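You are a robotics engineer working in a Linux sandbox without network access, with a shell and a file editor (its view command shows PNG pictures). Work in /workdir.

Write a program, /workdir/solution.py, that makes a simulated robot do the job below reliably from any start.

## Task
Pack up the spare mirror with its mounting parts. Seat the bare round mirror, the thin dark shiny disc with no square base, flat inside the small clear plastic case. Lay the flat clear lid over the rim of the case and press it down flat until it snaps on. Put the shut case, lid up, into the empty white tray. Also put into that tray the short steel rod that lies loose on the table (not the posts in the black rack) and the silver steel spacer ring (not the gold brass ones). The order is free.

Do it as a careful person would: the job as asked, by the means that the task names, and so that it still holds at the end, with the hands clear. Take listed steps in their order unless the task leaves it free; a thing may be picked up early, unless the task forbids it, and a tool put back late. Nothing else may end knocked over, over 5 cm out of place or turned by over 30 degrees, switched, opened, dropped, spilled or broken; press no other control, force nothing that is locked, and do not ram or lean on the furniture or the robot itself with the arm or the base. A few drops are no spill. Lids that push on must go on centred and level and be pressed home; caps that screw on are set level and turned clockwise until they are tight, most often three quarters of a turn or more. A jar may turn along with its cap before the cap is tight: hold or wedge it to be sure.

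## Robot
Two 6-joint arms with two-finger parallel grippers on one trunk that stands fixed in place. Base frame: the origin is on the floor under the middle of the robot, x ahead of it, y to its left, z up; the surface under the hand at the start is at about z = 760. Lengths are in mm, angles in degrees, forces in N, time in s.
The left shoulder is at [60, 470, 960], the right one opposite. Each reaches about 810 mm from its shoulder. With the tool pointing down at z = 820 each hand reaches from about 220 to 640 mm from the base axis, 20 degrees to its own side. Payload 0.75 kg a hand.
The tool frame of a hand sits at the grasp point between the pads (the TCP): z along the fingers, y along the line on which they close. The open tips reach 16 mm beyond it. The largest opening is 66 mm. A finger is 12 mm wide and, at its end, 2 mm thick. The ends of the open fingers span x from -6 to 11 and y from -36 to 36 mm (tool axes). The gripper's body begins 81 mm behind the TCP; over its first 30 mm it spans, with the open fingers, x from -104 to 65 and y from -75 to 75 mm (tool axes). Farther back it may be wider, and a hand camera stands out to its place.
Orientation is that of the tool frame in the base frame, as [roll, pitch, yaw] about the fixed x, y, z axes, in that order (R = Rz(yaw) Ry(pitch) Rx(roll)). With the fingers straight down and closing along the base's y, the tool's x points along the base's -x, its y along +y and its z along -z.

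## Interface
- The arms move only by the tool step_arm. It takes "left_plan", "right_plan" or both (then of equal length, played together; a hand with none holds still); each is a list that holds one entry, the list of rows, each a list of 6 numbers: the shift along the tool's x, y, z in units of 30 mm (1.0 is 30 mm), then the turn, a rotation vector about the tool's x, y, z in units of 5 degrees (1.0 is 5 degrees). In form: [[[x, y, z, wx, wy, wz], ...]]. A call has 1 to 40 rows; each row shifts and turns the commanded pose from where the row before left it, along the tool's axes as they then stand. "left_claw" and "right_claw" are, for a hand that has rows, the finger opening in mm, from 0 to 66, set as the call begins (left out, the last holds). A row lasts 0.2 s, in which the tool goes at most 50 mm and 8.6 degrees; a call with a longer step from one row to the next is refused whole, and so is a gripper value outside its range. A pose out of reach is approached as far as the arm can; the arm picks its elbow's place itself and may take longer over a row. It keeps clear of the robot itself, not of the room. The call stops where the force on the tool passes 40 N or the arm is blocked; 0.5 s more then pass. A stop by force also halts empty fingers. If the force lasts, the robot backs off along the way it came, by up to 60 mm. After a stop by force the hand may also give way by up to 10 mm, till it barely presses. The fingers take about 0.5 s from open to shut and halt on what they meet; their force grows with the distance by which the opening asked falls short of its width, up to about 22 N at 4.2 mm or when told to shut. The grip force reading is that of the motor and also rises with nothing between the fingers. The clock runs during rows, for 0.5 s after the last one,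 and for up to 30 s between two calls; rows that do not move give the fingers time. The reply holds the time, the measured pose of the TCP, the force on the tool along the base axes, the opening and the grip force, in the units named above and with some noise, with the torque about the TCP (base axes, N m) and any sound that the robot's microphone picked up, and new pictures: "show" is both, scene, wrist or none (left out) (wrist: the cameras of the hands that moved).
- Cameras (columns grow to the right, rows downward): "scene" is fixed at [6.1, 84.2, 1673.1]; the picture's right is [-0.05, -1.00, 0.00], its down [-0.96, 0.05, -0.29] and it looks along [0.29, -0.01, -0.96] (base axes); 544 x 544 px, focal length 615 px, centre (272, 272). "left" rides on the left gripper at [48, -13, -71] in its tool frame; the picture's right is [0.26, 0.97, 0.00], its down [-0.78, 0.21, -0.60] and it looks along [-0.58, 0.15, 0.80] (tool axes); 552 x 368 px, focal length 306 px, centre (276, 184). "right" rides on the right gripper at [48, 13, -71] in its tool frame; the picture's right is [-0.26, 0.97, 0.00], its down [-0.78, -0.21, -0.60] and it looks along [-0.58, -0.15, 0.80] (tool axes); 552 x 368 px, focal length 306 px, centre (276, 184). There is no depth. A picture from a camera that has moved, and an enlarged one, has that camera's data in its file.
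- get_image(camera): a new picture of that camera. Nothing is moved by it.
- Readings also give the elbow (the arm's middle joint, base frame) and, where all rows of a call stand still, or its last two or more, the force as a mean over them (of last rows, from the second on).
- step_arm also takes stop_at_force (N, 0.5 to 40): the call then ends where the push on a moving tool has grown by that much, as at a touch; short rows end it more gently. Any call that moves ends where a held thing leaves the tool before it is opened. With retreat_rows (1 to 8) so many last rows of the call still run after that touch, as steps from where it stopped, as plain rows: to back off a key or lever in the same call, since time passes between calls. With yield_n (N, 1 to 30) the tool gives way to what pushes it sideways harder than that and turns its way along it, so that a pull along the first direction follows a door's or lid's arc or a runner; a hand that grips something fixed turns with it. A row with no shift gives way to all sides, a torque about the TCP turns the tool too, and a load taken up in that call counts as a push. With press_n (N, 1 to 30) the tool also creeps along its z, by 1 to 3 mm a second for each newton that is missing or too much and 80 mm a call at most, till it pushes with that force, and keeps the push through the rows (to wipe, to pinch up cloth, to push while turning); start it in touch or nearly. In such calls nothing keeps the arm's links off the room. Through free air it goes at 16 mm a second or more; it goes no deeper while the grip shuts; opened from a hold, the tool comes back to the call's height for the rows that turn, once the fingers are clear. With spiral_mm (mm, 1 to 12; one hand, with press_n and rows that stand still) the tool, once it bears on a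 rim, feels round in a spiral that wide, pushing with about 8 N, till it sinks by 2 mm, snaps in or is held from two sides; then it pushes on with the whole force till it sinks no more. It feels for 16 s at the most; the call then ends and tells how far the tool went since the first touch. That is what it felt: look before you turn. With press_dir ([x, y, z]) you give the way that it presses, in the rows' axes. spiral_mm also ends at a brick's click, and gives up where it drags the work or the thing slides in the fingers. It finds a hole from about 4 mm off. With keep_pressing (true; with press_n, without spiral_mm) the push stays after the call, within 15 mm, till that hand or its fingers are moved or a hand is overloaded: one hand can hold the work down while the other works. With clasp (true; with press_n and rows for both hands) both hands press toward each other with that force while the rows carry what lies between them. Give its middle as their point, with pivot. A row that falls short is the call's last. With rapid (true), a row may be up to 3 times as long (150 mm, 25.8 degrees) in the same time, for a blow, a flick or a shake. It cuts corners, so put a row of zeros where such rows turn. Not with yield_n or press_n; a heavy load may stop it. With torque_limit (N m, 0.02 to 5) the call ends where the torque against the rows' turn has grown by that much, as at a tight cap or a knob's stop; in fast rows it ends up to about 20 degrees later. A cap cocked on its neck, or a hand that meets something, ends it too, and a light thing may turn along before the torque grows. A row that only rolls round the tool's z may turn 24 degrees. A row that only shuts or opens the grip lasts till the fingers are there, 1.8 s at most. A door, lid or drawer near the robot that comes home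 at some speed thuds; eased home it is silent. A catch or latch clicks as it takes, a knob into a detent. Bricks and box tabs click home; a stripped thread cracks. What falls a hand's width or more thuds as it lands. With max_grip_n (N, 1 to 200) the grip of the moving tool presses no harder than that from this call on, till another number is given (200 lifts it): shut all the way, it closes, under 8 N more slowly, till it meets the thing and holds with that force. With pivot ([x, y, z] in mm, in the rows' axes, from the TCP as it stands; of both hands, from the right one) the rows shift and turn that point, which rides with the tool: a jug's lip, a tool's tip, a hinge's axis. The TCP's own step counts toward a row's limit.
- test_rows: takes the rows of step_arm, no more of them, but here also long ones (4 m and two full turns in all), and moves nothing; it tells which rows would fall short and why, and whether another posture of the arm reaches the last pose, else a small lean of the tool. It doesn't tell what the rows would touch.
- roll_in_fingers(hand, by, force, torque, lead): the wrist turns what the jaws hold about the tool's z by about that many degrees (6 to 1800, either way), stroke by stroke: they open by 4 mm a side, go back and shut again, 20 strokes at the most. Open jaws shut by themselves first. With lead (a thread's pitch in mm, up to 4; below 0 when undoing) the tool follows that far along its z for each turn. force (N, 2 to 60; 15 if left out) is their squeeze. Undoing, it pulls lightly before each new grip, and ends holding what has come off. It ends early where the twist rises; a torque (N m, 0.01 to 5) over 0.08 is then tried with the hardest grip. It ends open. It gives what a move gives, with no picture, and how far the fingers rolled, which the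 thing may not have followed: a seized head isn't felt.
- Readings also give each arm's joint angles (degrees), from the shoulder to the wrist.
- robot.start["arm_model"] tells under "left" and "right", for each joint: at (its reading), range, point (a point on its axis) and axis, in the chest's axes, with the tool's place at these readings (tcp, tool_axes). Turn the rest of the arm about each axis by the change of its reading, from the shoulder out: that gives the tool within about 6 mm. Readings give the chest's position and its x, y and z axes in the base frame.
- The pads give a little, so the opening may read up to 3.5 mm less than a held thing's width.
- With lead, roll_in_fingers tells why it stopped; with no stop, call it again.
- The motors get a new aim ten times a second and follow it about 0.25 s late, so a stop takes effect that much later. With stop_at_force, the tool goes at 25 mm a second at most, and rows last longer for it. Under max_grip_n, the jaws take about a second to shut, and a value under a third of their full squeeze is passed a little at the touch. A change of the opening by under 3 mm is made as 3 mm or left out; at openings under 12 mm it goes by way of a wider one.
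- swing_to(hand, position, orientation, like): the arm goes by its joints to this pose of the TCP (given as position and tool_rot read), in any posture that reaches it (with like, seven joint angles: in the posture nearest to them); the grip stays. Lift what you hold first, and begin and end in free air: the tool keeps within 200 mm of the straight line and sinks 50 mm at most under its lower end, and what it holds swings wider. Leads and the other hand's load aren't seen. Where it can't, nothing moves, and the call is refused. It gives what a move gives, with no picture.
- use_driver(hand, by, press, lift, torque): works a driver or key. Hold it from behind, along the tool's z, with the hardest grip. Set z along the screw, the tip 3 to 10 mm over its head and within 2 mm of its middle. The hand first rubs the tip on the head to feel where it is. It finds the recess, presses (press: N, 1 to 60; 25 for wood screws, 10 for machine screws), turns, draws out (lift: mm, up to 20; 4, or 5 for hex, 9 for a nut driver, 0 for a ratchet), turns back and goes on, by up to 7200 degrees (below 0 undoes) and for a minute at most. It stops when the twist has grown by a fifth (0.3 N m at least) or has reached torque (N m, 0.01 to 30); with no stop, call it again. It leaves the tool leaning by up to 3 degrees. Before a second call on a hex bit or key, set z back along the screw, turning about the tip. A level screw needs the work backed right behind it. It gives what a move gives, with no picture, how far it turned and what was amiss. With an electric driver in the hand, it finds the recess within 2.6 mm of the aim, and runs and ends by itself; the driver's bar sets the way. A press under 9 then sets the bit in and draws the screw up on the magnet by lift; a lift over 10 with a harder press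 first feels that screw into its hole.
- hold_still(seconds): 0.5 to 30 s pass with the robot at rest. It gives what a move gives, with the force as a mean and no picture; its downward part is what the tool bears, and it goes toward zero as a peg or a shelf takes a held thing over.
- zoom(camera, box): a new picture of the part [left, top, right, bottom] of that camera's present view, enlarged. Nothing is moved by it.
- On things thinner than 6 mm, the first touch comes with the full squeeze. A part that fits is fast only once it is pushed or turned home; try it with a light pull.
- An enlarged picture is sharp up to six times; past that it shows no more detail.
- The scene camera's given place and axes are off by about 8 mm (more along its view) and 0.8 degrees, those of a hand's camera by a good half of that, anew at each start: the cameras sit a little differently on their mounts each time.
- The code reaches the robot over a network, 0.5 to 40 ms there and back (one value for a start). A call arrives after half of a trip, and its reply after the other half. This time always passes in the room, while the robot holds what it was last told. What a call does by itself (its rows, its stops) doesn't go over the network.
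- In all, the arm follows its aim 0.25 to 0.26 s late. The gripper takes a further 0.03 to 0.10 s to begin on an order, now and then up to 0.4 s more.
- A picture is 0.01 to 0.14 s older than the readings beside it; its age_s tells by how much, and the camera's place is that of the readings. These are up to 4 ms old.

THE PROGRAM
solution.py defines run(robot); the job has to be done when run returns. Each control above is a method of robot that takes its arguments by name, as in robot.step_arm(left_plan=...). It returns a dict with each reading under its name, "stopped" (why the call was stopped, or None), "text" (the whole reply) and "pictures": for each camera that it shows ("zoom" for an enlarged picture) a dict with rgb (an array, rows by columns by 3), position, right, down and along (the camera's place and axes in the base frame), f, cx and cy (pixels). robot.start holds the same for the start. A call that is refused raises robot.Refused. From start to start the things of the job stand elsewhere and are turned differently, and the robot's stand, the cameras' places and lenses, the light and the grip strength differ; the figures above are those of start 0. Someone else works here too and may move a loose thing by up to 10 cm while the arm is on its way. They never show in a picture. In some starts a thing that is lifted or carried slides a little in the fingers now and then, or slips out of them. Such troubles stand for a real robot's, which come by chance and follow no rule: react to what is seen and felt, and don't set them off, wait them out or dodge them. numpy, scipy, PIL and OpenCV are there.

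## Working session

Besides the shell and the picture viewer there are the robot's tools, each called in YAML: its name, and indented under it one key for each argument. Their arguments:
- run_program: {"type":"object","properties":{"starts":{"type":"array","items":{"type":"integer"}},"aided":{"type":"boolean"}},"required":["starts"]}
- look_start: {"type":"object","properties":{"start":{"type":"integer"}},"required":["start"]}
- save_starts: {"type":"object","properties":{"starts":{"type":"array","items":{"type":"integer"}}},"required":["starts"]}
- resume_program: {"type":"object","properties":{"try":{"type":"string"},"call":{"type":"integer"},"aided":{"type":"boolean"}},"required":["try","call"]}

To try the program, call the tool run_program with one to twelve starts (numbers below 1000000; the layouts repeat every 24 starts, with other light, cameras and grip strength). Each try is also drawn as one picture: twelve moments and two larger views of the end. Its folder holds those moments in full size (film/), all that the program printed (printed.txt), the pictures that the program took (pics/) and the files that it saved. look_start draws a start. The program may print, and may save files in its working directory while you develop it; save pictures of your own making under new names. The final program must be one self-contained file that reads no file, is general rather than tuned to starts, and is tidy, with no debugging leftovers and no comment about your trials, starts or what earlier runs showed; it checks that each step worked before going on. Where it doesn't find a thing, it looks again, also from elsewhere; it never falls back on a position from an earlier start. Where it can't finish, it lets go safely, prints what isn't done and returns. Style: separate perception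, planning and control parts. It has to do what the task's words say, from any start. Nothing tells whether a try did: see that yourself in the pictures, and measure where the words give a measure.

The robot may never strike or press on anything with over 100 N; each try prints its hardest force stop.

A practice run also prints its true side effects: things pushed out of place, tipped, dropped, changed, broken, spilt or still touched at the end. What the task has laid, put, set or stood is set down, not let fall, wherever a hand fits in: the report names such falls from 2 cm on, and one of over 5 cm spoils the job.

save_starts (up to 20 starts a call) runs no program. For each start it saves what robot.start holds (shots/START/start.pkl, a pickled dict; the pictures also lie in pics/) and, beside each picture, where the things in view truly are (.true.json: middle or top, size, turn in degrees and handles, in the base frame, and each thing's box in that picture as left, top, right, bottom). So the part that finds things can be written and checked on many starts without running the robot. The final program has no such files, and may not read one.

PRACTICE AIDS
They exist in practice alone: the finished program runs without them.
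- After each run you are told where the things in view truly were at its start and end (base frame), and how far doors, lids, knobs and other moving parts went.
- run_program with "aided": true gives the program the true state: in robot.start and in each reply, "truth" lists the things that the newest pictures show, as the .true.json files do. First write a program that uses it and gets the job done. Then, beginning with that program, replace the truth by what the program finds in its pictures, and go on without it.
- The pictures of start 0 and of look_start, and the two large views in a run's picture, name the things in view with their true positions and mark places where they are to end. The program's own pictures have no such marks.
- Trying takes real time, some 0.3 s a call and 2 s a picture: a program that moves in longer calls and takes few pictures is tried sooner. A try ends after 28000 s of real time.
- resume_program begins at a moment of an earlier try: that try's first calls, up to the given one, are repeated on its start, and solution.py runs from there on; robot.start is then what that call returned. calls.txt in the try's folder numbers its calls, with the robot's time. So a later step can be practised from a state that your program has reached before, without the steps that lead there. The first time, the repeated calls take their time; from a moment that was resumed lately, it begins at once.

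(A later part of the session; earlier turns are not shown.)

```bash
cd /workdir; ls; wc -l src/*.py; cat tools/build.sh; cat src/p8_job.py
```

```text
__pycache__
exp
pics
runs
shots
solution.py
src
start0
tools
v
   78 src/p0_head.py
  132 src/p1_view.py
  141 src/p2_board.py
  105 src/p3_edges.py
  403 src/p4_things.py
  186 src/p5_hand.py
  257 src/p6_plan.py
  186 src/p7_arm.py
  411 src/p8_job.py
 1899 total
#!/bin/bash
# build.sh extra.py...: solution.py = src + extras
cd /workdir; cat src/p*.py "$@" > solution.py; python3 -m py_compile solution.py && wc -l solution.py


# --------------------------------------------------------------------------------------
# The job
# --------------------------------------------------------------------------------------

BOARD = Grid((150, -400), (600, 560), 0.75)
WORK_LOW, WORK_HIGH = (170, -330), (570, 500)
PARKING = {"left": (300, 500, 1000), "right": (300, -460, 1000)}
OUTWARD = {"left": 1, "right": -1}
HOVER = TABLE + 46  # fingertips of an empty hand that looks at its work
HIGH = TABLE + 140  # fingertips clear of the room


def at_level(p, z):
    return raised(p, z - p[2, 3])


def stepped_back(hand, distance):
    return nudged(hand, np.r_[-distance * rot_z(heading(hand))[:, 0], 0, 0, 0])


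def in_view(hand, kind):
    """From over a thing, a hand stands back until its camera shows the thing's near end."""
    return stepped_back(hand, max(kind.length / 2 - 20, 0))


def is_near(a, b, distance):
    """True if two poses differ by less than this many mm, and degrees of heading."""
    return (np.linalg.norm(a[:2, 3] - b[:2, 3]) < distance
            and abs(wrap(heading(a) - heading(b))) < distance * DEG)


class Job:
    """Keeps track of the things, and works until all of them are where they belong."""

    def __init__(self, robot):
        self.robot = robot
        self.arms = {side: Arm(robot, side) for side in PARKING}
        self.board = self.planner = None
        self.things = {}
        self.shut = False
        self.astray = None  # a thing that was no longer where it had been seen
        self.tried = []  # hand poses from which a thing could not be seen or taken

    # ---- What is where ----

    def note(self, thing):
        """Records a thing's place; what rides on it moves along."""
        kind, old = thing.kind, self.things.get(thing.kind)
        if old is not None:
            turn = wrap(old.yaw - thing.yaw)
            turn = turn if kind.round else np.pi * round(turn / np.pi)
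            thing = replace(thing, pose=thing.pose @ pose(rot_z(turn), (0, 0, 0)))
            self.shift(kind, thing.pose)
        self.things[kind] = thing

    def shift(self, kind, new_pose):
        change = new_pose @ inverse(self.things[kind].pose)
        for rider in riders(kind, self.things):
            self.things[rider] = Thing(rider, change @ self.things[rider].pose)
        self.things[kind] = Thing(kind, new_pose)

    def others(self, kind):
        return [thing for thing in self.things.values() if thing.kind not in riders(kind, self.things)]

    def is_inside(self, kind, container):
        return (kind in self.things and container in self.things
                and is_in(self.things[kind], self.things[container]))

    def is_covered(self):
        return LID in riders(CASE, self.things)

    def undone(self):
        """The parts of the job that are still to do, in the order in which to try them."""
        parts = [("the mirror is not in the case", MIRROR, CASE, self.shut or self.is_inside(MIRROR, CASE)),
                 ("the lid is not snapped on", LID, CASE, self.shut),
                 ("the case is not in the tray", CASE, TRAY, self.is_inside(CASE, TRAY)),
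                 ("the spacer ring is not in the tray", SPACER, TRAY, self.is_inside(SPACER, TRAY)),
                 ("the rod is not in the tray", ROD, TRAY, self.is_inside(ROD, TRAY))]
        return [part[:3] for part in parts if not part[3]]

    # ---- Looking ----

    def survey(self):
        """Finds all things with the scene camera, and what that misses with the hand cameras."""
        self.clear_hands()
        places = Grid((200, -260), (541, 441), 20).points().reshape(-1, 2)
        view = photograph(self.robot, places, self.board and self.board.scene_pose)
        self.board = self.board or Board([view], BOARD)
        edges, missing = EdgeMap(view, WORK_LOW, WORK_HIGH, TABLE + 10), []
        for kind in KINDS:
            if not self.spot(kind, edges, missing):
                missing.append(kind)
        if self.planner is None:
            self.planner = Planner({side: arm.error for side, arm in self.arms.items()},
                                   find_clutter(self.board, self.things.values(), BOARD), self.board.front)
        self.search(missing)
        self.astray = None

    def recognise(self, kind, view, vet=True):
        """A thing as the view shows it about where it was, or the rod anywhere in the tray."""
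        thing = confirm(self.things[kind], view, vet) if kind in self.things else None
        if thing is None and kind is ROD and TRAY in self.things:
            return find_rod_in(self.things[TRAY], view, self.others(ROD))
        return thing

    def spot(self, kind, edges, missing):
        """Looks for a thing all over a view, first where it was. True if its place is known.

        A lid on the case hardly shows from afar. It and the mirror under it are taken to be
        still there, unless the lid is loose and turns up elsewhere.
        """
        covered = kind in (LID, MIRROR) and self.is_covered()
        if covered and (self.shut or kind is MIRROR or CASE in missing):
            return True
        others = [thing for thing in self.others(kind) if thing.kind not in missing
                  and KINDS.index(thing.kind) < KINDS.index(kind)]
        thing = None if covered else self.recognise(kind, edges.view)
        thing = thing or find(kind, edges, self.board, others)
        if thing is not None:
            self.note(thing)
        return covered or thing is not None

    def search(self, missing):
        """Looks over the table with the hand cameras until these kinds are found."""
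        last_seen = [self.things[kind].xy - (40, 0) for kind in missing if kind in self.things]
        rows = [(x, y) for x, ys in ((200, (-30, -190, 130, 310)), (320, (270, 90, -90, -230))) for y in ys]
        for xy in last_seen + rows:
            if not missing:
                return
            lookout = self.planner.lookout(at_height(xy, HIGH - 30))
            if lookout is None:
                continue
            arm = self.arms[lookout[0]]
            self.bring(arm, lookout[1], 66)
            edges = EdgeMap(arm.look(self.board), np.maximum(np.subtract(xy, (150, 230)), WORK_LOW),
                            np.minimum(np.add(xy, (270, 230)), WORK_HIGH), TABLE + 10)
            for kind in list(missing):
                if self.spot(kind, edges, missing):
                    missing.remove(kind)
        for kind in missing:
            print(f"the {kind.name} is nowhere to be seen")
            self.things.pop(kind, None)

    def look(self, arm):
        """A view from where the hand is. It also tells how a held thing lies in the fingers."""
        view = arm.look(self.board)
        if arm.held is not None:
            self.check_hold(arm)
            arm.held = Thing(arm.held.kind, inverse(arm.pose) @ as_held(arm.load, view).pose)
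            hide(view, arm.load)
        return view

    def glance(self, arm, kind, vet=True):
        """Looks at a thing from where the hand is. True if it is seen."""
        thing = self.recognise(kind, self.look(arm), vet)
        # A hand sees only a part of the tray, and places it less well than the scene camera.
        if thing is not None and not (kind is TRAY and is_near(thing.pose, self.things[TRAY].pose, 4)):
            self.note(thing)
        return thing is not None

    def sight(self, arm, kind):
        """Looks at a thing from where the empty hand is, and if need be from a little elsewhere."""
        start = arm.pose
        if self.glance(arm, kind):
            return
        asides = [nudged(stepped_back(start, back), np.array([0, 0, 20, 0, 0, turn * DEG]))
                  for back, turn in ((35, 0), (15, 25), (15, -25), (-15, 0))]
        for aside in [aside for aside in asides if arm.error.joints_for(aside) is not None][:2]:
            arm.move(aside)
            if self.glance(arm, kind):
                return
        self.tried.append(start)
        raise Trouble(f"the {kind.name} is not where it was")

    def sight_base(self, arm, base, goal):
        """Looks past the held thing at the base on which it is to go."""
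        view, kind = self.look(arm), arm.held.kind
        for standpoint in self.planner.standpoints(arm.side, kind, goal, inverse(arm.held.pose),
                                                   self.things[base], self.things, view, arm.mount):
            self.carry(arm, standpoint)
            if self.glance(arm, base):
                return
        self.astray = self.things[base]
        raise Trouble(f"the {base.name} is not where it was")

    def sight_through_lid(self, arm):
        """Looks at case and mirror through the held lid. True if lid and case are both made out."""
        view = arm.look(self.board)
        case = settle(self.things[CASE], view, 4)
        if case.support < 0.8 or not is_just_there(arm.load, view):
            return False
        self.note(case)
        if is_gone(self.things[MIRROR], view):
            raise Trouble("the mirror does not show in the case")
        return True

    # ---- Getting about ----

    def park(self, arm):
        parking = pose(np.eye(3), PARKING[arm.side])
        if np.linalg.norm(arm.pose[:3, 3] - parking[:3, 3]) > 60:
            arm.rise(HIGH, speed=30)
            arm.move(parking, opening=66)

    def bring(self, arm, target, opening):
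        """Takes an empty hand to a pose over the table, once the other one is out of the way."""
        for other in self.arms.values():
            if other is not arm:
                self.park(other)
        for x, y, turn in ((320, 100, 0), (290, 180, 0), (300, 30, -30), (260, 260, -60)):
            if not arm.error.fixes:
                outward = OUTWARD[arm.side]
                arm.move(pose(rot_z(outward * turn * DEG), (x, outward * y, HIGH + 25)), opening=66)
                arm.look(self.board)
        if not arm.error.fixes:
            raise Trouble(f"the {arm.side} hand's camera cannot make out the table")
        arm.rise(HOVER)
        over = [at_level(target, HIGH - 30)] if arm.pose[2, 3] > HIGH and target[2, 3] < HIGH - 40 else []
        arm.move(*over, target, opening=opening)

    # ---- Handling ----

    def check_hold(self, arm):
        if not arm.is_holding():
            raise Trouble(f"the {arm.side} hand does not hold the {arm.held.kind.name}")

    def take(self, kind, base):
        """Picks a thing up in a way that suits its next place. Returns the arm that holds it."""
        grip = GRIPS[kind]
        for attempt in range(4):
            plan, expected = self.plan(kind, base), self.things[kind].pose
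            arm = self.arms[plan.side]
            hover = at_level(expected @ plan.grasp, max(HOVER, expected[2, 3] + kind.height + 18))
            self.bring(arm, in_view(hover, kind), grip.opening)
            self.sight(arm, kind)
            if not (is_near(self.things[kind].pose, expected, 10)
                    and self.planner.reaches(arm.side, self.things[kind].pose @ plan.grasp)):
                continue
            expected = self.things[kind].pose
            arm.move(raised(expected @ plan.grasp, kind.height - grip.tip + 5), speed=15)
            seen = self.glance(arm, kind, vet=False)
            if (seen or attempt) and is_near(self.things[kind].pose, expected, 4):
                break
        else:
            raise Trouble(f"the {kind.name} does not stay where it is seen")
        thing = self.things[kind]
        self.tried.append(thing.pose @ plan.grasp)
        arm.lower(thing.pose @ plan.grasp)
        arm.grip(grip.force)
        arm.held = centred(thing, arm.pose)
        self.check_hold(arm)
        arm.move(raised(arm.pose, CARRY - thing.foot), speed=12)
        self.check_hold(arm)
        self.tried.pop()
        return arm

    def carry(self, arm, place):
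        """Takes the held thing, at carrying height, over this pose."""
        arm.rise(arm.pose[2, 3] + CARRY - arm.load.foot)
        arm.move(at_level(place, CARRY) @ inverse(arm.held.pose), speed=25)

    def goal(self, arm, base, near=None):
        kind = arm.held.kind
        goal = self.planner.best_goal(arm.side, kind, inverse(arm.held.pose), base, self.things, near)
        if goal is None:
            raise Trouble(f"the {arm.side} arm has no place to put the {kind.name}")
        return goal

    def line_up(self, arm, base):
        """Brings the held thing just over its place on the base. Returns that place."""
        kind, goal = arm.held.kind, self.goal(arm, base)
        for _ in range(4):
            self.sight_base(arm, base, goal)
            goal = self.goal(arm, base, goal)
            self.carry(arm, goal)
            arm.move(at_level(goal, self.things[base].foot + base.height + 6) @ inverse(arm.held.pose), speed=8)
            if kind is LID and self.sight_through_lid(arm):
                return self.goal(arm, base, goal)
            if kind is not LID and not is_gone(self.things[base], self.look(arm)):
                return goal
        raise Trouble(f"the {kind.name} cannot be lined up with the {base.name}")

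    def set_on_table(self, arm, goal):
        self.carry(arm, goal)
        self.look(arm)
        self.set_down(arm, goal)

    def set_down(self, arm, goal):
        """Lowers the held thing to rest, lets go and draws back to where it is in view."""
        kind, grasp = arm.held.kind, inverse(arm.held.pose)
        self.check_hold(arm)
        if arm.load.foot > goal[2, 3] + 13:
            arm.move(raised(goal, 9) @ grasp, speed=8)
        arm.lower(raised(goal, 0.4) @ grasp)
        placed = arm.load
        self.shift(kind, lying(kind, placed.xy, placed.yaw, goal[2, 3]).pose)
        arm.open(GRIPS[kind].release)
        top = at_level(arm.pose, max(HOVER, goal[2, 3] + kind.height + 22))
        arm.move(raised(top, -12), in_view(top, kind), speed=12)

    def press_lid(self, arm):
        """Presses the lid, which lies on the case, home: gently, and if need be firmly."""
        lid = self.things[LID]
        top = pose(arm.pose[:3, :3], (*lid.xy, lid.foot + LID.height + 0.7))
        arm.look(self.board)
        arm.move(raised(top, 10), speed=10, opening=16)
        for forces in (range(4, 37, 4), (15, 30, 58)):
            if not arm.snapped:
                arm.lower(top)
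                arm.press(forces)
                arm.rise(top[2, 3] + 10)
        arm.move(in_view(at_level(top, HOVER + 5), LID), opening=66)
        self.shut = arm.snapped
        self.sight(arm, CASE if self.shut else LID)

    def lifts_case(self, arm):
        """True if the case has come up with the lid, which is then snapped on."""
        standing, view = self.things[CASE], arm.look(self.board)
        hanging = Thing(CASE, raised(arm.load.pose, -LID_REST))
        return settle(hanging, view, 3).support > settle(standing, view, 3).support + 0.05

    def let_go(self, arm):
        """Sets down what a hand still holds, on a free place or else right where it is."""
        load = arm.load
        refuge = self.planner.refuge(arm.side, load, inverse(arm.held.pose), self.things, self.astray)
        here = lying(load.kind, load.xy, load.yaw, level_for(load.kind, load.xy, self.others(load.kind)))
        for goal in (refuge, here.pose):
            try:
                if goal is not None and arm.is_holding():
                    self.set_on_table(arm, goal)
            except Trouble as trouble:
                print(trouble)
        if arm.held is not None:
            arm.open(GRIPS[load.kind].release)

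    # ---- The order of work ----

    def plan(self, kind, base):
        plan = self.planner.transfer(kind, base, self.things, self.tried)
        if not np.isfinite(plan.cost):
            raise Trouble(f"no arm can move the {kind.name}")
        return plan

    def next_move(self):
        """The thing to move next and its base, which is None for the shared zone; or None."""
        undone = [part[1:] for part in self.undone()]
        packing = [part for part in undone if CASE in part]
        moves = []
        for kind, base in packing[:1] + [part for part in undone if CASE not in part]:
            if kind not in self.things or base not in self.things:
                continue
            if base is CASE and not self.planner.is_shared(self.things[CASE]):
                moves.append((self.planner.transfer(CASE, None, self.things).cost, CASE, None))
            cost = self.planner.transfer(kind, base, self.things).cost
            if cost > EASY and not self.planner.is_shared(self.things[kind]):
                moves.append((self.planner.transfer(kind, None, self.things).cost + 4, kind, None))
            moves.append((cost, kind, base))
        moves = [move for move in moves if np.isfinite(move[0])]
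        return min(moves, key=lambda move: max(move[0], EASY + 4))[1:] if moves else None

    def carry_out(self, kind, base):
        """Moves a thing onto its base, or with no base into the shared zone, and checks it there."""
        covers = kind is LID and self.is_covered()
        arm = self.take(kind, base)
        if covers and self.lifts_case(arm):
            self.shut = True
            self.set_down(arm, raised(self.things[CASE].pose, LID_REST))
            self.sight(arm, CASE)
        elif (kind, base) == (LID, CASE):
            self.set_down(arm, self.line_up(arm, base))
            self.press_lid(arm)
        else:
            if base is None:
                self.set_on_table(arm, self.goal(arm, None))
            else:
                self.set_down(arm, self.line_up(arm, base))
            self.sight(arm, kind)

    def clear_hands(self):
        """Empties both hands and takes them away from the work."""
        for arm in sorted(self.arms.values(), key=lambda arm: arm.held is None):
            try:
                if arm.held is not None:
                    self.let_go(arm)
                self.park(arm)
            except Trouble as trouble:
                print(trouble)

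    def run(self):
        """Works till a fresh survey leaves nothing to do. Any trouble calls for a survey too."""
        move = None
        for _ in range(45):
            try:
                if move is None:
                    self.survey()
                    move = self.next_move()
                    if move is None:
                        break
                self.carry_out(*move)
                move = self.next_move()
            except (Trouble, ValueError, cv2.error, self.robot.Refused) as trouble:
                print(trouble)
                move = None
        self.clear_hands()
        print("; ".join(part[0] for part in self.undone()) or "the job is done")


def run(robot):
    Job(robot).run()
```

```bash
cd /workdir; cat src/p4_things.py
```

```text
# --------------------------------------------------------------------------------------
# Perception: the things of the job
# --------------------------------------------------------------------------------------

@dataclass(frozen=True)
class Kind:
    """Shape of a thing. Its frame has the origin under its middle and x along its length."""
    name: str
    length: float
    width: float
    height: float
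    contrast: float  # how strong its edges are at least
    sure: float  # the share of them that must show, for it to be taken as found
    round: bool = False


MIRROR = Kind("mirror", 25.4, 25.4, 6.0, 0.06, 0.8, round=True)
SPACER = Kind("spacer ring", 25.0, 25.0, 11.0, 0.08, 0.86, round=True)
ROD = Kind("rod", 50.0, 12.7, 12.7, 0.2, 0.86)
LID = Kind("lid", 72.0, 52.0, 6.5, 0.035, 0.9)
CASE = Kind("case", 70.0, 50.0, 22.0, 0.05, 0.88)
TRAY = Kind("tray", 150.0, 110.0, 18.0, 0.04, 0.85)
KINDS = (TRAY, CASE, LID, ROD, SPACER, MIRROR)
FLOOR = {TRAY: 3.8, CASE: 4.0}  # height of a container's floor
SPACER_BORE = 6.6
RIB_HEIGHT, RIB_PLACE = 4.0, 29.75  # the lid's plate stands on two ribs, which go into the case
WALL = {CASE: 3.0, TRAY: 2.0}
TAPER = {CASE: 0.3, TRAY: 3.0}  # how far the foot stands back from the rim


def wire_of(kind, eye):
    """The edges of a thing as an eye sees them, both in the thing's frame."""
    if kind.round:
        top = circle_wire(kind.width / 2, kind.height - 0.4)
        foot = (top * (1, 1, 0) + (0, 0, 0.4))[faces(top, eye)]
        parts = [top, foot]
        if kind is SPACER:
            parts.append(circle_wire(SPACER_BORE / 2, kind.height, 12))
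    elif kind is ROD:
        radius, half = kind.width / 2, kind.length / 2
        axis = strokes([[1 - half, 0, radius], [half - 1, 0, radius]], 2.0)
        parts = [axis + side * radius * sideways(axis, eye) for side in (-1, 1)]
        for side in (-1, 1):
            end = circle_wire(radius - 0.3, 0, 24)[..., [2, 0, 1]] + (side * half, 0, radius)
            outward = np.abs(sideways(end, eye)[:, 0, 0]) > 0.6
            lit = ((end[:, 0] - (side * half, 0, radius)) * (eye - end[:, 0])).sum(1) > 0
            parts.append(end[outward & (lit != (side * eye[0] > half))])
    elif kind is LID:
        top = box_wire(kind.length, kind.width, kind.height - 0.2, 2)
        parts = [top - faces(top, eye)[:, None, None] * (0, 0, kind.height - 0.2 - RIB_HEIGHT)]
        for middle, side in itertools.product((-RIB_PLACE, RIB_PLACE), (-1, 1)):
            x = middle + 1.1 * side
            z = 0.4 if side * (eye[0] - x) > 0 else RIB_HEIGHT
            parts.append(strokes([[x, -14, z], [x, 14, z]], 3.0))
    else:
        wall, corner = WALL[kind], 0.07 * kind.length
        rim = box_wire(kind.length - wall, kind.width - wall, kind.height - 0.7, corner,
                       kind.length / 35)
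        foot = box_wire(kind.length - wall, kind.width - wall, 1.0, corner, kind.length / 35)
        foot = foot + (wall / 2 - TAPER[kind]) * sideways(foot, np.array([0, 0, 1e6]))
        across = 1.1 * sideways(rim, eye)
        near = faces(foot, eye)
        parts = [foot[near], (rim + across)[near == (kind is TRAY)], rim - across]
    return np.concatenate(parts)


def top_outline(kind):
    """The level outline by which a thing is searched for."""
    if kind.round:
        return circle_wire(kind.width / 2, kind.height, 36)
    if kind is ROD:
        return box_wire(kind.length, kind.width, kind.height / 2, 2, 3.0)
    inset = WALL.get(kind, 0)
    return box_wire(kind.length - inset, kind.width - inset, kind.height - inset / 2,
                    0.05 * kind.length, kind.length / 14)


@dataclass(frozen=True, eq=False)
class Thing:
    kind: Kind
    pose: np.ndarray
    support: float = 1.0  # share of its visible edges that were seen
    shown: float = 1.0  # share of its edges that were in view

    @property
    def xy(self):
        return self.pose[:2, 3]

    @property
    def foot(self):
        return self.pose[2, 3]

    @property
    def yaw(self):
        return heading(self.pose)

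    def wire(self, view):
        return wire_of(self.kind, apply(inverse(self.pose), view.eye))

    def edges(self, view):
        return apply(self.pose, self.wire(view))

    def hull(self, view, margin=0.0):
        """The pixels of its outline, widened by this many mm."""
        kind = self.kind
        if kind.round:
            ring = circle_wire(kind.width / 2 + margin, 0, 24).mean(1)
        else:
            ring = box_wire(kind.length + 2 * margin, kind.width + 2 * margin, 0, 0.5).mean(1)
        pixels = view.project(apply(self.pose, np.vstack([ring, ring + (0, 0, kind.height)])))
        return cv2.convexHull(pixels.astype(np.float32))[:, 0]

    def distance(self, xy):
        """How far places lie outside its footprint; negative inside."""
        local = np.abs((np.asarray(xy) - self.xy) @ rot_z(self.yaw)[:2, :2])
        if self.kind.round:
            return np.linalg.norm(local, axis=-1) - self.kind.width / 2
        over = local - (self.kind.length / 2, self.kind.width / 2)
        return np.linalg.norm(np.maximum(over, 0), axis=-1) + np.minimum(over.max(-1), 0)


def lying(kind, xy, yaw, foot=TABLE):
    return Thing(kind, pose(rot_z(yaw), [xy[0], xy[1], foot]))


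def footprint(kind, step=4.0):
    """Points all over the underside of a thing, in its frame."""
    xs, ys = (np.linspace(-size / 2, size / 2, int(size / step) + 2) for size in (kind.length, kind.width))
    points = at_height(np.stack(np.meshgrid(xs, ys), -1).reshape(-1, 2), 0)
    if kind.round:
        points /= np.maximum(np.linalg.norm(points, axis=1, keepdims=True) / (kind.width / 2), 1)
    return points


FLAT = (2.0, 2.0, 0.05, 1e-4, 1e-4, 3 * DEG)  # doubt of a thing that lies on a known level
HELD = (2.0, 0.3, 0.4, 0.3 * DEG, 0.7 * DEG, 0.5 * DEG)  # and of one between the fingers


def refine(thing, view, doubt=FLAT, slacks=(2.5, 1.0)):
    """The thing, moved onto its edges in the view. `doubt` is along and about its own axes."""
    doubt = np.array(doubt)
    if thing.kind.round:
        doubt[5] = 1e-4
    for slack in slacks:
        wire, start = thing.wire(view), thing.pose

        def placed(values):
            return start @ pose(rot(values[3:]), values[:3])

        end = placed(fit_wire(view, lambda values: apply(placed(values), wire), doubt, slack))
        thing = Thing(thing.kind, end, *wire_support(view, apply(end, wire), thing.kind.contrast))
    return thing


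def settle(thing, view, reach):
    """The thing at the place within this reach where it fits the view best."""
    wire = thing.wire(view)

    def placed(values):
        return thing.pose @ pose(rot_z(values[2]), (values[0], values[1], 0))

    turn = 0 if thing.kind.round else reach / thing.kind.length
    values = scan_wire(view, lambda values: apply(placed(values), wire), np.array([reach, reach, turn]),
                       2 * thing.kind.contrast)
    return refine(Thing(thing.kind, placed(values)), view, slacks=(1.2, 0.8))


def as_held(load, view):
    """A held thing as the view shows it; it has slid in the fingers if that fits clearly better."""
    firm, wire = refine(load, view, HELD), load.wire(view)
    play = min(load.kind.height / 2, 8)

    def placed(values):
        return load.pose @ pose(rot([0, values[2], 0]), (values[0], 0, values[1] - 0.8 * play))

    values = scan_wire(view, lambda values: apply(placed(values), wire), np.array([6, play, 8 * DEG]),
                       2 * load.kind.contrast)
    slid = refine(Thing(load.kind, placed(values)), view, HELD, slacks=(1.2, 0.8))
    if slid.support > max(firm.support + 0.15, 0.8):
        return slid
    return firm if load.kind is LID else load


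class EdgeMap:
    """Crisp edges of a view by direction, on one level, for searching outlines.

    The table's texture is soft, so crisp edges stand out even where a clear part is faint.
    """
    DIRECTIONS = 18

    def __init__(self, view, low, high, level):
        self.view, self.level, self.grid = view, level, Grid(low, high, 1.0)
        rows, cols = self.grid.shape
        fine_grid = Grid(self.grid.low - 0.25, self.grid.low - 0.3 + (rows, cols), 0.5)
        image, valid = view.flatten(fine_grid, level)
        tone = np.log(image + 25)
        slopes = [[cv2.Sobel(blur(tone, sigma), cv2.CV_32F, dx, 1 - dx, ksize=1) / 2
                   for dx in (0, 1)] for sigma in (0.6, 2.0)]
        strengths = []
        for angle in np.arange(self.DIRECTIONS) * np.pi / self.DIRECTIONS:
            c, s = float(np.cos(angle)), float(np.sin(angle))
            line = np.zeros((9, 9), np.float32)
            for t in range(-4, 5):
                line[4 + round(-s * t), 4 + round(c * t)] += 1 / 9
            fine, coarse = (cv2.filter2D(cv2.addWeighted(a, c, b, s, 0), -1, line) for a, b in slopes)
            ones = np.ones((1, 3), np.float32)
            crisp = (np.sqrt(cv2.transform(fine * fine, ones))
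                     - 1.3 * np.sqrt(cv2.transform(coarse * coarse, ones)))
            strengths.append(np.maximum(crisp, 0) * valid)
        floor = 0.008 + 1.5 * blur(np.mean(strengths, 0), 5)
        self.edges = []
        for strength in strengths:
            share = cv2.dilate(strength ** 2 / (strength ** 2 + floor ** 2), np.ones((3, 3)))
            self.edges.append(cv2.resize(share, (cols, rows), interpolation=cv2.INTER_AREA))
        self.valid = cv2.resize(np.float32(valid), (cols, rows), interpolation=cv2.INTER_AREA)

    def search(self, kind, count=12):
        """The best few places for the outline of this kind."""
        outline, eye = top_outline(kind), self.view.eye
        scale = (eye[2] - self.level) / (eye[2] - TABLE - outline[0, 0, 2])
        yaws = [0.0] if kind.round else np.arange(0, np.pi, 3.0 / kind.length)
        pad = int(kind.length * scale)
        rows, cols = self.grid.shape
        layers = [np.pad(edge + 0.35 * (1 - self.valid), pad, constant_values=0.2)
                  for edge in self.edges]
        best, best_yaw = np.zeros((rows, cols), np.float32), np.zeros((rows, cols), np.float32)
        for yaw in yaws:
            turned = scale * outline[..., :2] @ rot_z(yaw)[:2, :2].T
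            normals = np.angle((turned[:, 1] - turned[:, 0]) @ [1, 1j]) + np.pi / 2
            total = np.zeros((rows, cols), np.float32)
            for (i, j), k in zip(np.rint(turned.mean(1)).astype(int) + pad,
                                 np.rint(normals * self.DIRECTIONS / np.pi).astype(int)):
                total += layers[k % self.DIRECTIONS][i:i + rows, j:j + cols]
            best_yaw[total > best] = yaw
            best = np.maximum(best, total)
        found = []
        for _ in range(count):
            i, j = np.unravel_index(best.argmax(), best.shape)
            xy = eye[:2] + (self.grid.place((i, j)) - eye[:2]) / scale
            found.append(replace(lying(kind, xy, best_yaw[i, j]), support=best[i, j] / len(outline)))
            cv2.circle(best, (int(j), int(i)), 7, 0, -1)
        return found


def colours_at(view, pixels):
    pixels = np.reshape(pixels, (-1, 2))
    pixels = np.rint(pixels[view.shows(pixels)]).astype(int)
    return view.rgb[pixels[:, 1], pixels[:, 0]]


def colours_around(thing, view, margins):
    rings = [thing.hull(view, margin) for margin in margins]
    rings = [at_height(np.vstack([ring, ring[:1]]), 0) for ring in rings]
    return colours_at(view, np.vstack([strokes(ring, 2.0)[:, 0, :2] for ring in rings]))


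def bore_share(ring, view):
    """How much of a bore's outline shows in the middle of a ring's top."""
    wire = apply(ring.pose, circle_wire(SPACER_BORE / 2, SPACER.height, 16))
    shifts = itertools.product((-0.5, 0, 0.5), (-0.5, 0, 0.5), (0,))
    return max(wire_support(view, wire + shift, SPACER.contrast)[0] for shift in shifts)


def looks_right(thing, view):
    """Rules out look-alikes: parts on a base or in a rack, brass rings, a ring for a mirror."""
    if thing.kind in (TRAY, CASE, LID):
        return True
    close, wide = colours_around(thing, view, (2.5, 4, 6, 9, 12)), colours_around(thing, view, (15, 25, 35))
    own = colours_at(view, view.project(apply(thing.pose, footprint(thing.kind) * 0.8
                                              + (0, 0, thing.kind.height))))
    if min(len(close), len(wide), len(own)) < 10:
        return False
    table = np.percentile(wide, 70, axis=0) + 10

    def golden(colours):
        relative = (colours + 10) / table
        return relative[:, 2] < 0.68 * relative[:, :2].mean(1)

    if np.mean(golden(close) | (close.mean(1) < 0.4 * table.mean())) > 0.33:
        return False
    if thing.kind is ROD:
        return golden(own).mean() < 0.5
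    if thing.kind is SPACER:
        return golden(own).mean() < 0.5 and bore_share(thing, view) > 0.62
    return bore_share(refine(Thing(SPACER, thing.pose), view), view) < 0.62


def level_for(kind, xy, others):
    """The height on which a thing rests here."""
    level = TABLE
    for other in others:
        if other.distance(xy) < -4 and other.kind in (TRAY, CASE, LID):
            sinks = other.kind in FLOOR and other.kind.width > kind.width
            if sinks or (other.kind, kind) == (CASE, LID) or kind.width < other.kind.width / 2:
                level = max(level, other.foot + (FLOOR[other.kind] if sinks else other.kind.height))
    return level


def fits_among(thing, others):
    """False if the thing would take up the place of another."""
    for other in others:
        if other.kind in (TRAY, CASE, LID) and other.kind.width > thing.kind.width + 5:
            continue
        if other.distance(thing.xy) < 0.3 * thing.kind.width and thing.kind.width < other.kind.width + 5:
            return False
    return True


def confinement(thing, board):
    """Zero with bare table all around a thing; it grows among the bench's equipment."""
    places = Grid(thing.xy - 130, thing.xy + 130, 10).points().reshape(-1, 2)
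    return max(0.85 - board.open_share(places[np.abs(thing.distance(places) - 25) < 15]), 0)


def find(kind, edges, board, others):
    """The best match for this kind anywhere in the edge map, or None."""
    matches = []
    for guess in edges.search(kind):
        if not fits_among(guess, others):
            continue
        thing = settle(lying(kind, guess.xy, guess.yaw, level_for(kind, guess.xy, others)), edges.view, 6)
        score = thing.support - 0.35 * confinement(thing, board) * (thing.foot < TABLE + 2)
        if score > kind.sure and thing.shown > 0.5 and looks_right(thing, edges.view):
            matches.append((score + 0.5 * guess.support, thing))
    return max(matches, key=lambda match: match[0])[1] if matches else None


def find_rod_in(tray, view, others):
    """The rod in the tray, or None. Its outline fades into the floor, but its gloss stands out."""
    floor, grid = tray.foot + FLOOR[TRAY], Grid(tray.xy - 95, tray.xy + 95, 1.0)
    level, places = floor + 0.7 * ROD.height, grid.points()
    image, valid = view.flatten(grid, level)
    at_rim = view.on_plane(view.project(at_height(places, level)), tray.foot + TRAY.height)
    free = np.uint8(valid & (tray.distance(at_rim) < -WALL[TRAY]) & (tray.distance(places) < -4))
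    for other in others:
        if other is not tray and tray.distance(other.xy) < 0:
            outline = grid.index(view.on_plane(other.hull(view, 1.5), level))
            cv2.fillConvexPoly(free, np.rint(outline[:, ::-1]).astype(np.int32), 0)
    contrast = cv2.morphologyEx(np.log(image.mean(2) + 25), cv2.MORPH_GRADIENT, disc(2))
    blobs, count = ndimage.label((contrast > 0.45) & (cv2.erode(free, disc(2)) > 0))
    for label in range(1, count + 1):
        points = places[blobs == label]
        if len(points) > 150:
            variances, axes = np.linalg.eigh(np.cov(points.T))
            width, length = np.sqrt(12 * variances)
            if 7 < width < 24 and abs(length - ROD.length) < 18:
                return lying(ROD, points.mean(0), np.arctan2(axes[1, 1], axes[0, 1]), floor)
    return None


def confirm(thing, view, vet=True):
    """The thing as the view shows it, if it is still about where it was; else None.

    To vet it for a look-alike, the view has to show its surroundings as well.
    """
    same = settle(thing, view, 8)
    if same.shown < 0.12:
        return None
    if thing.kind is SPACER and thing.foot > TABLE + 2:  # its side fades into a plain floor
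        return same if same.support > 0.55 else None
    if same.support > thing.kind.sure - 0.1 and (not vet or looks_right(same, view)):
        return same
    return None


def is_gone(thing, view):
    """True if the view shows enough of a thing's place to tell that it is not there."""
    same = settle(thing, view, 4)
    return same.shown > 0.3 and same.support < 0.6


def is_just_there(thing, view):
    """True if the view shows a thing within a millimetre of its place."""
    edges, shifts = thing.edges(view), itertools.product((-0.7, 0, 0.7), (-0.7, 0, 0.7), (0,))
    return max(wire_support(view, edges + shift, thing.kind.contrast)[0] for shift in shifts) > 0.75


def hide(view, thing):
    """Marks the part of a view that a thing takes up."""
    cv2.fillConvexPoly(view.valid, np.rint(thing.hull(view, 1.5)).astype(np.int32), 0)


def centred(thing, hand):
    """A thing in the frame of the hand that has shut on it, and so centred and squared it."""
    local = inverse(hand) @ thing.pose
    turn = -wrap(heading(local), np.pi)
    return Thing(thing.kind, nudged(local, np.array([0, -local[1, 3], 0, 0, 0, turn])))


def find_clutter(board, things, grid):
    """Holes of the table that something other than these things hides."""
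    nodes = np.array(list(board.holes))
    low = nodes.min(0) - 3
    hidden = np.ones(nodes.max(0) - low + 4, bool)
    hidden[tuple((nodes - low).T)] = False
    places = board.origin + (np.moveaxis(np.indices(hidden.shape), 0, -1) + low) @ board.axes.T
    inside = np.all((grid.index(places) > 12) & (grid.index(places) < np.subtract(grid.shape, 12)), -1)
    hidden &= inside & (places[..., 0] > board.front + HOLE_PITCH)
    for thing in things:
        hidden &= thing.distance(places) > 10 + 0.6 * thing.kind.height
    return places[hidden & (ndimage.uniform_filter(hidden * 9.0, 3) > 2.5)]
```

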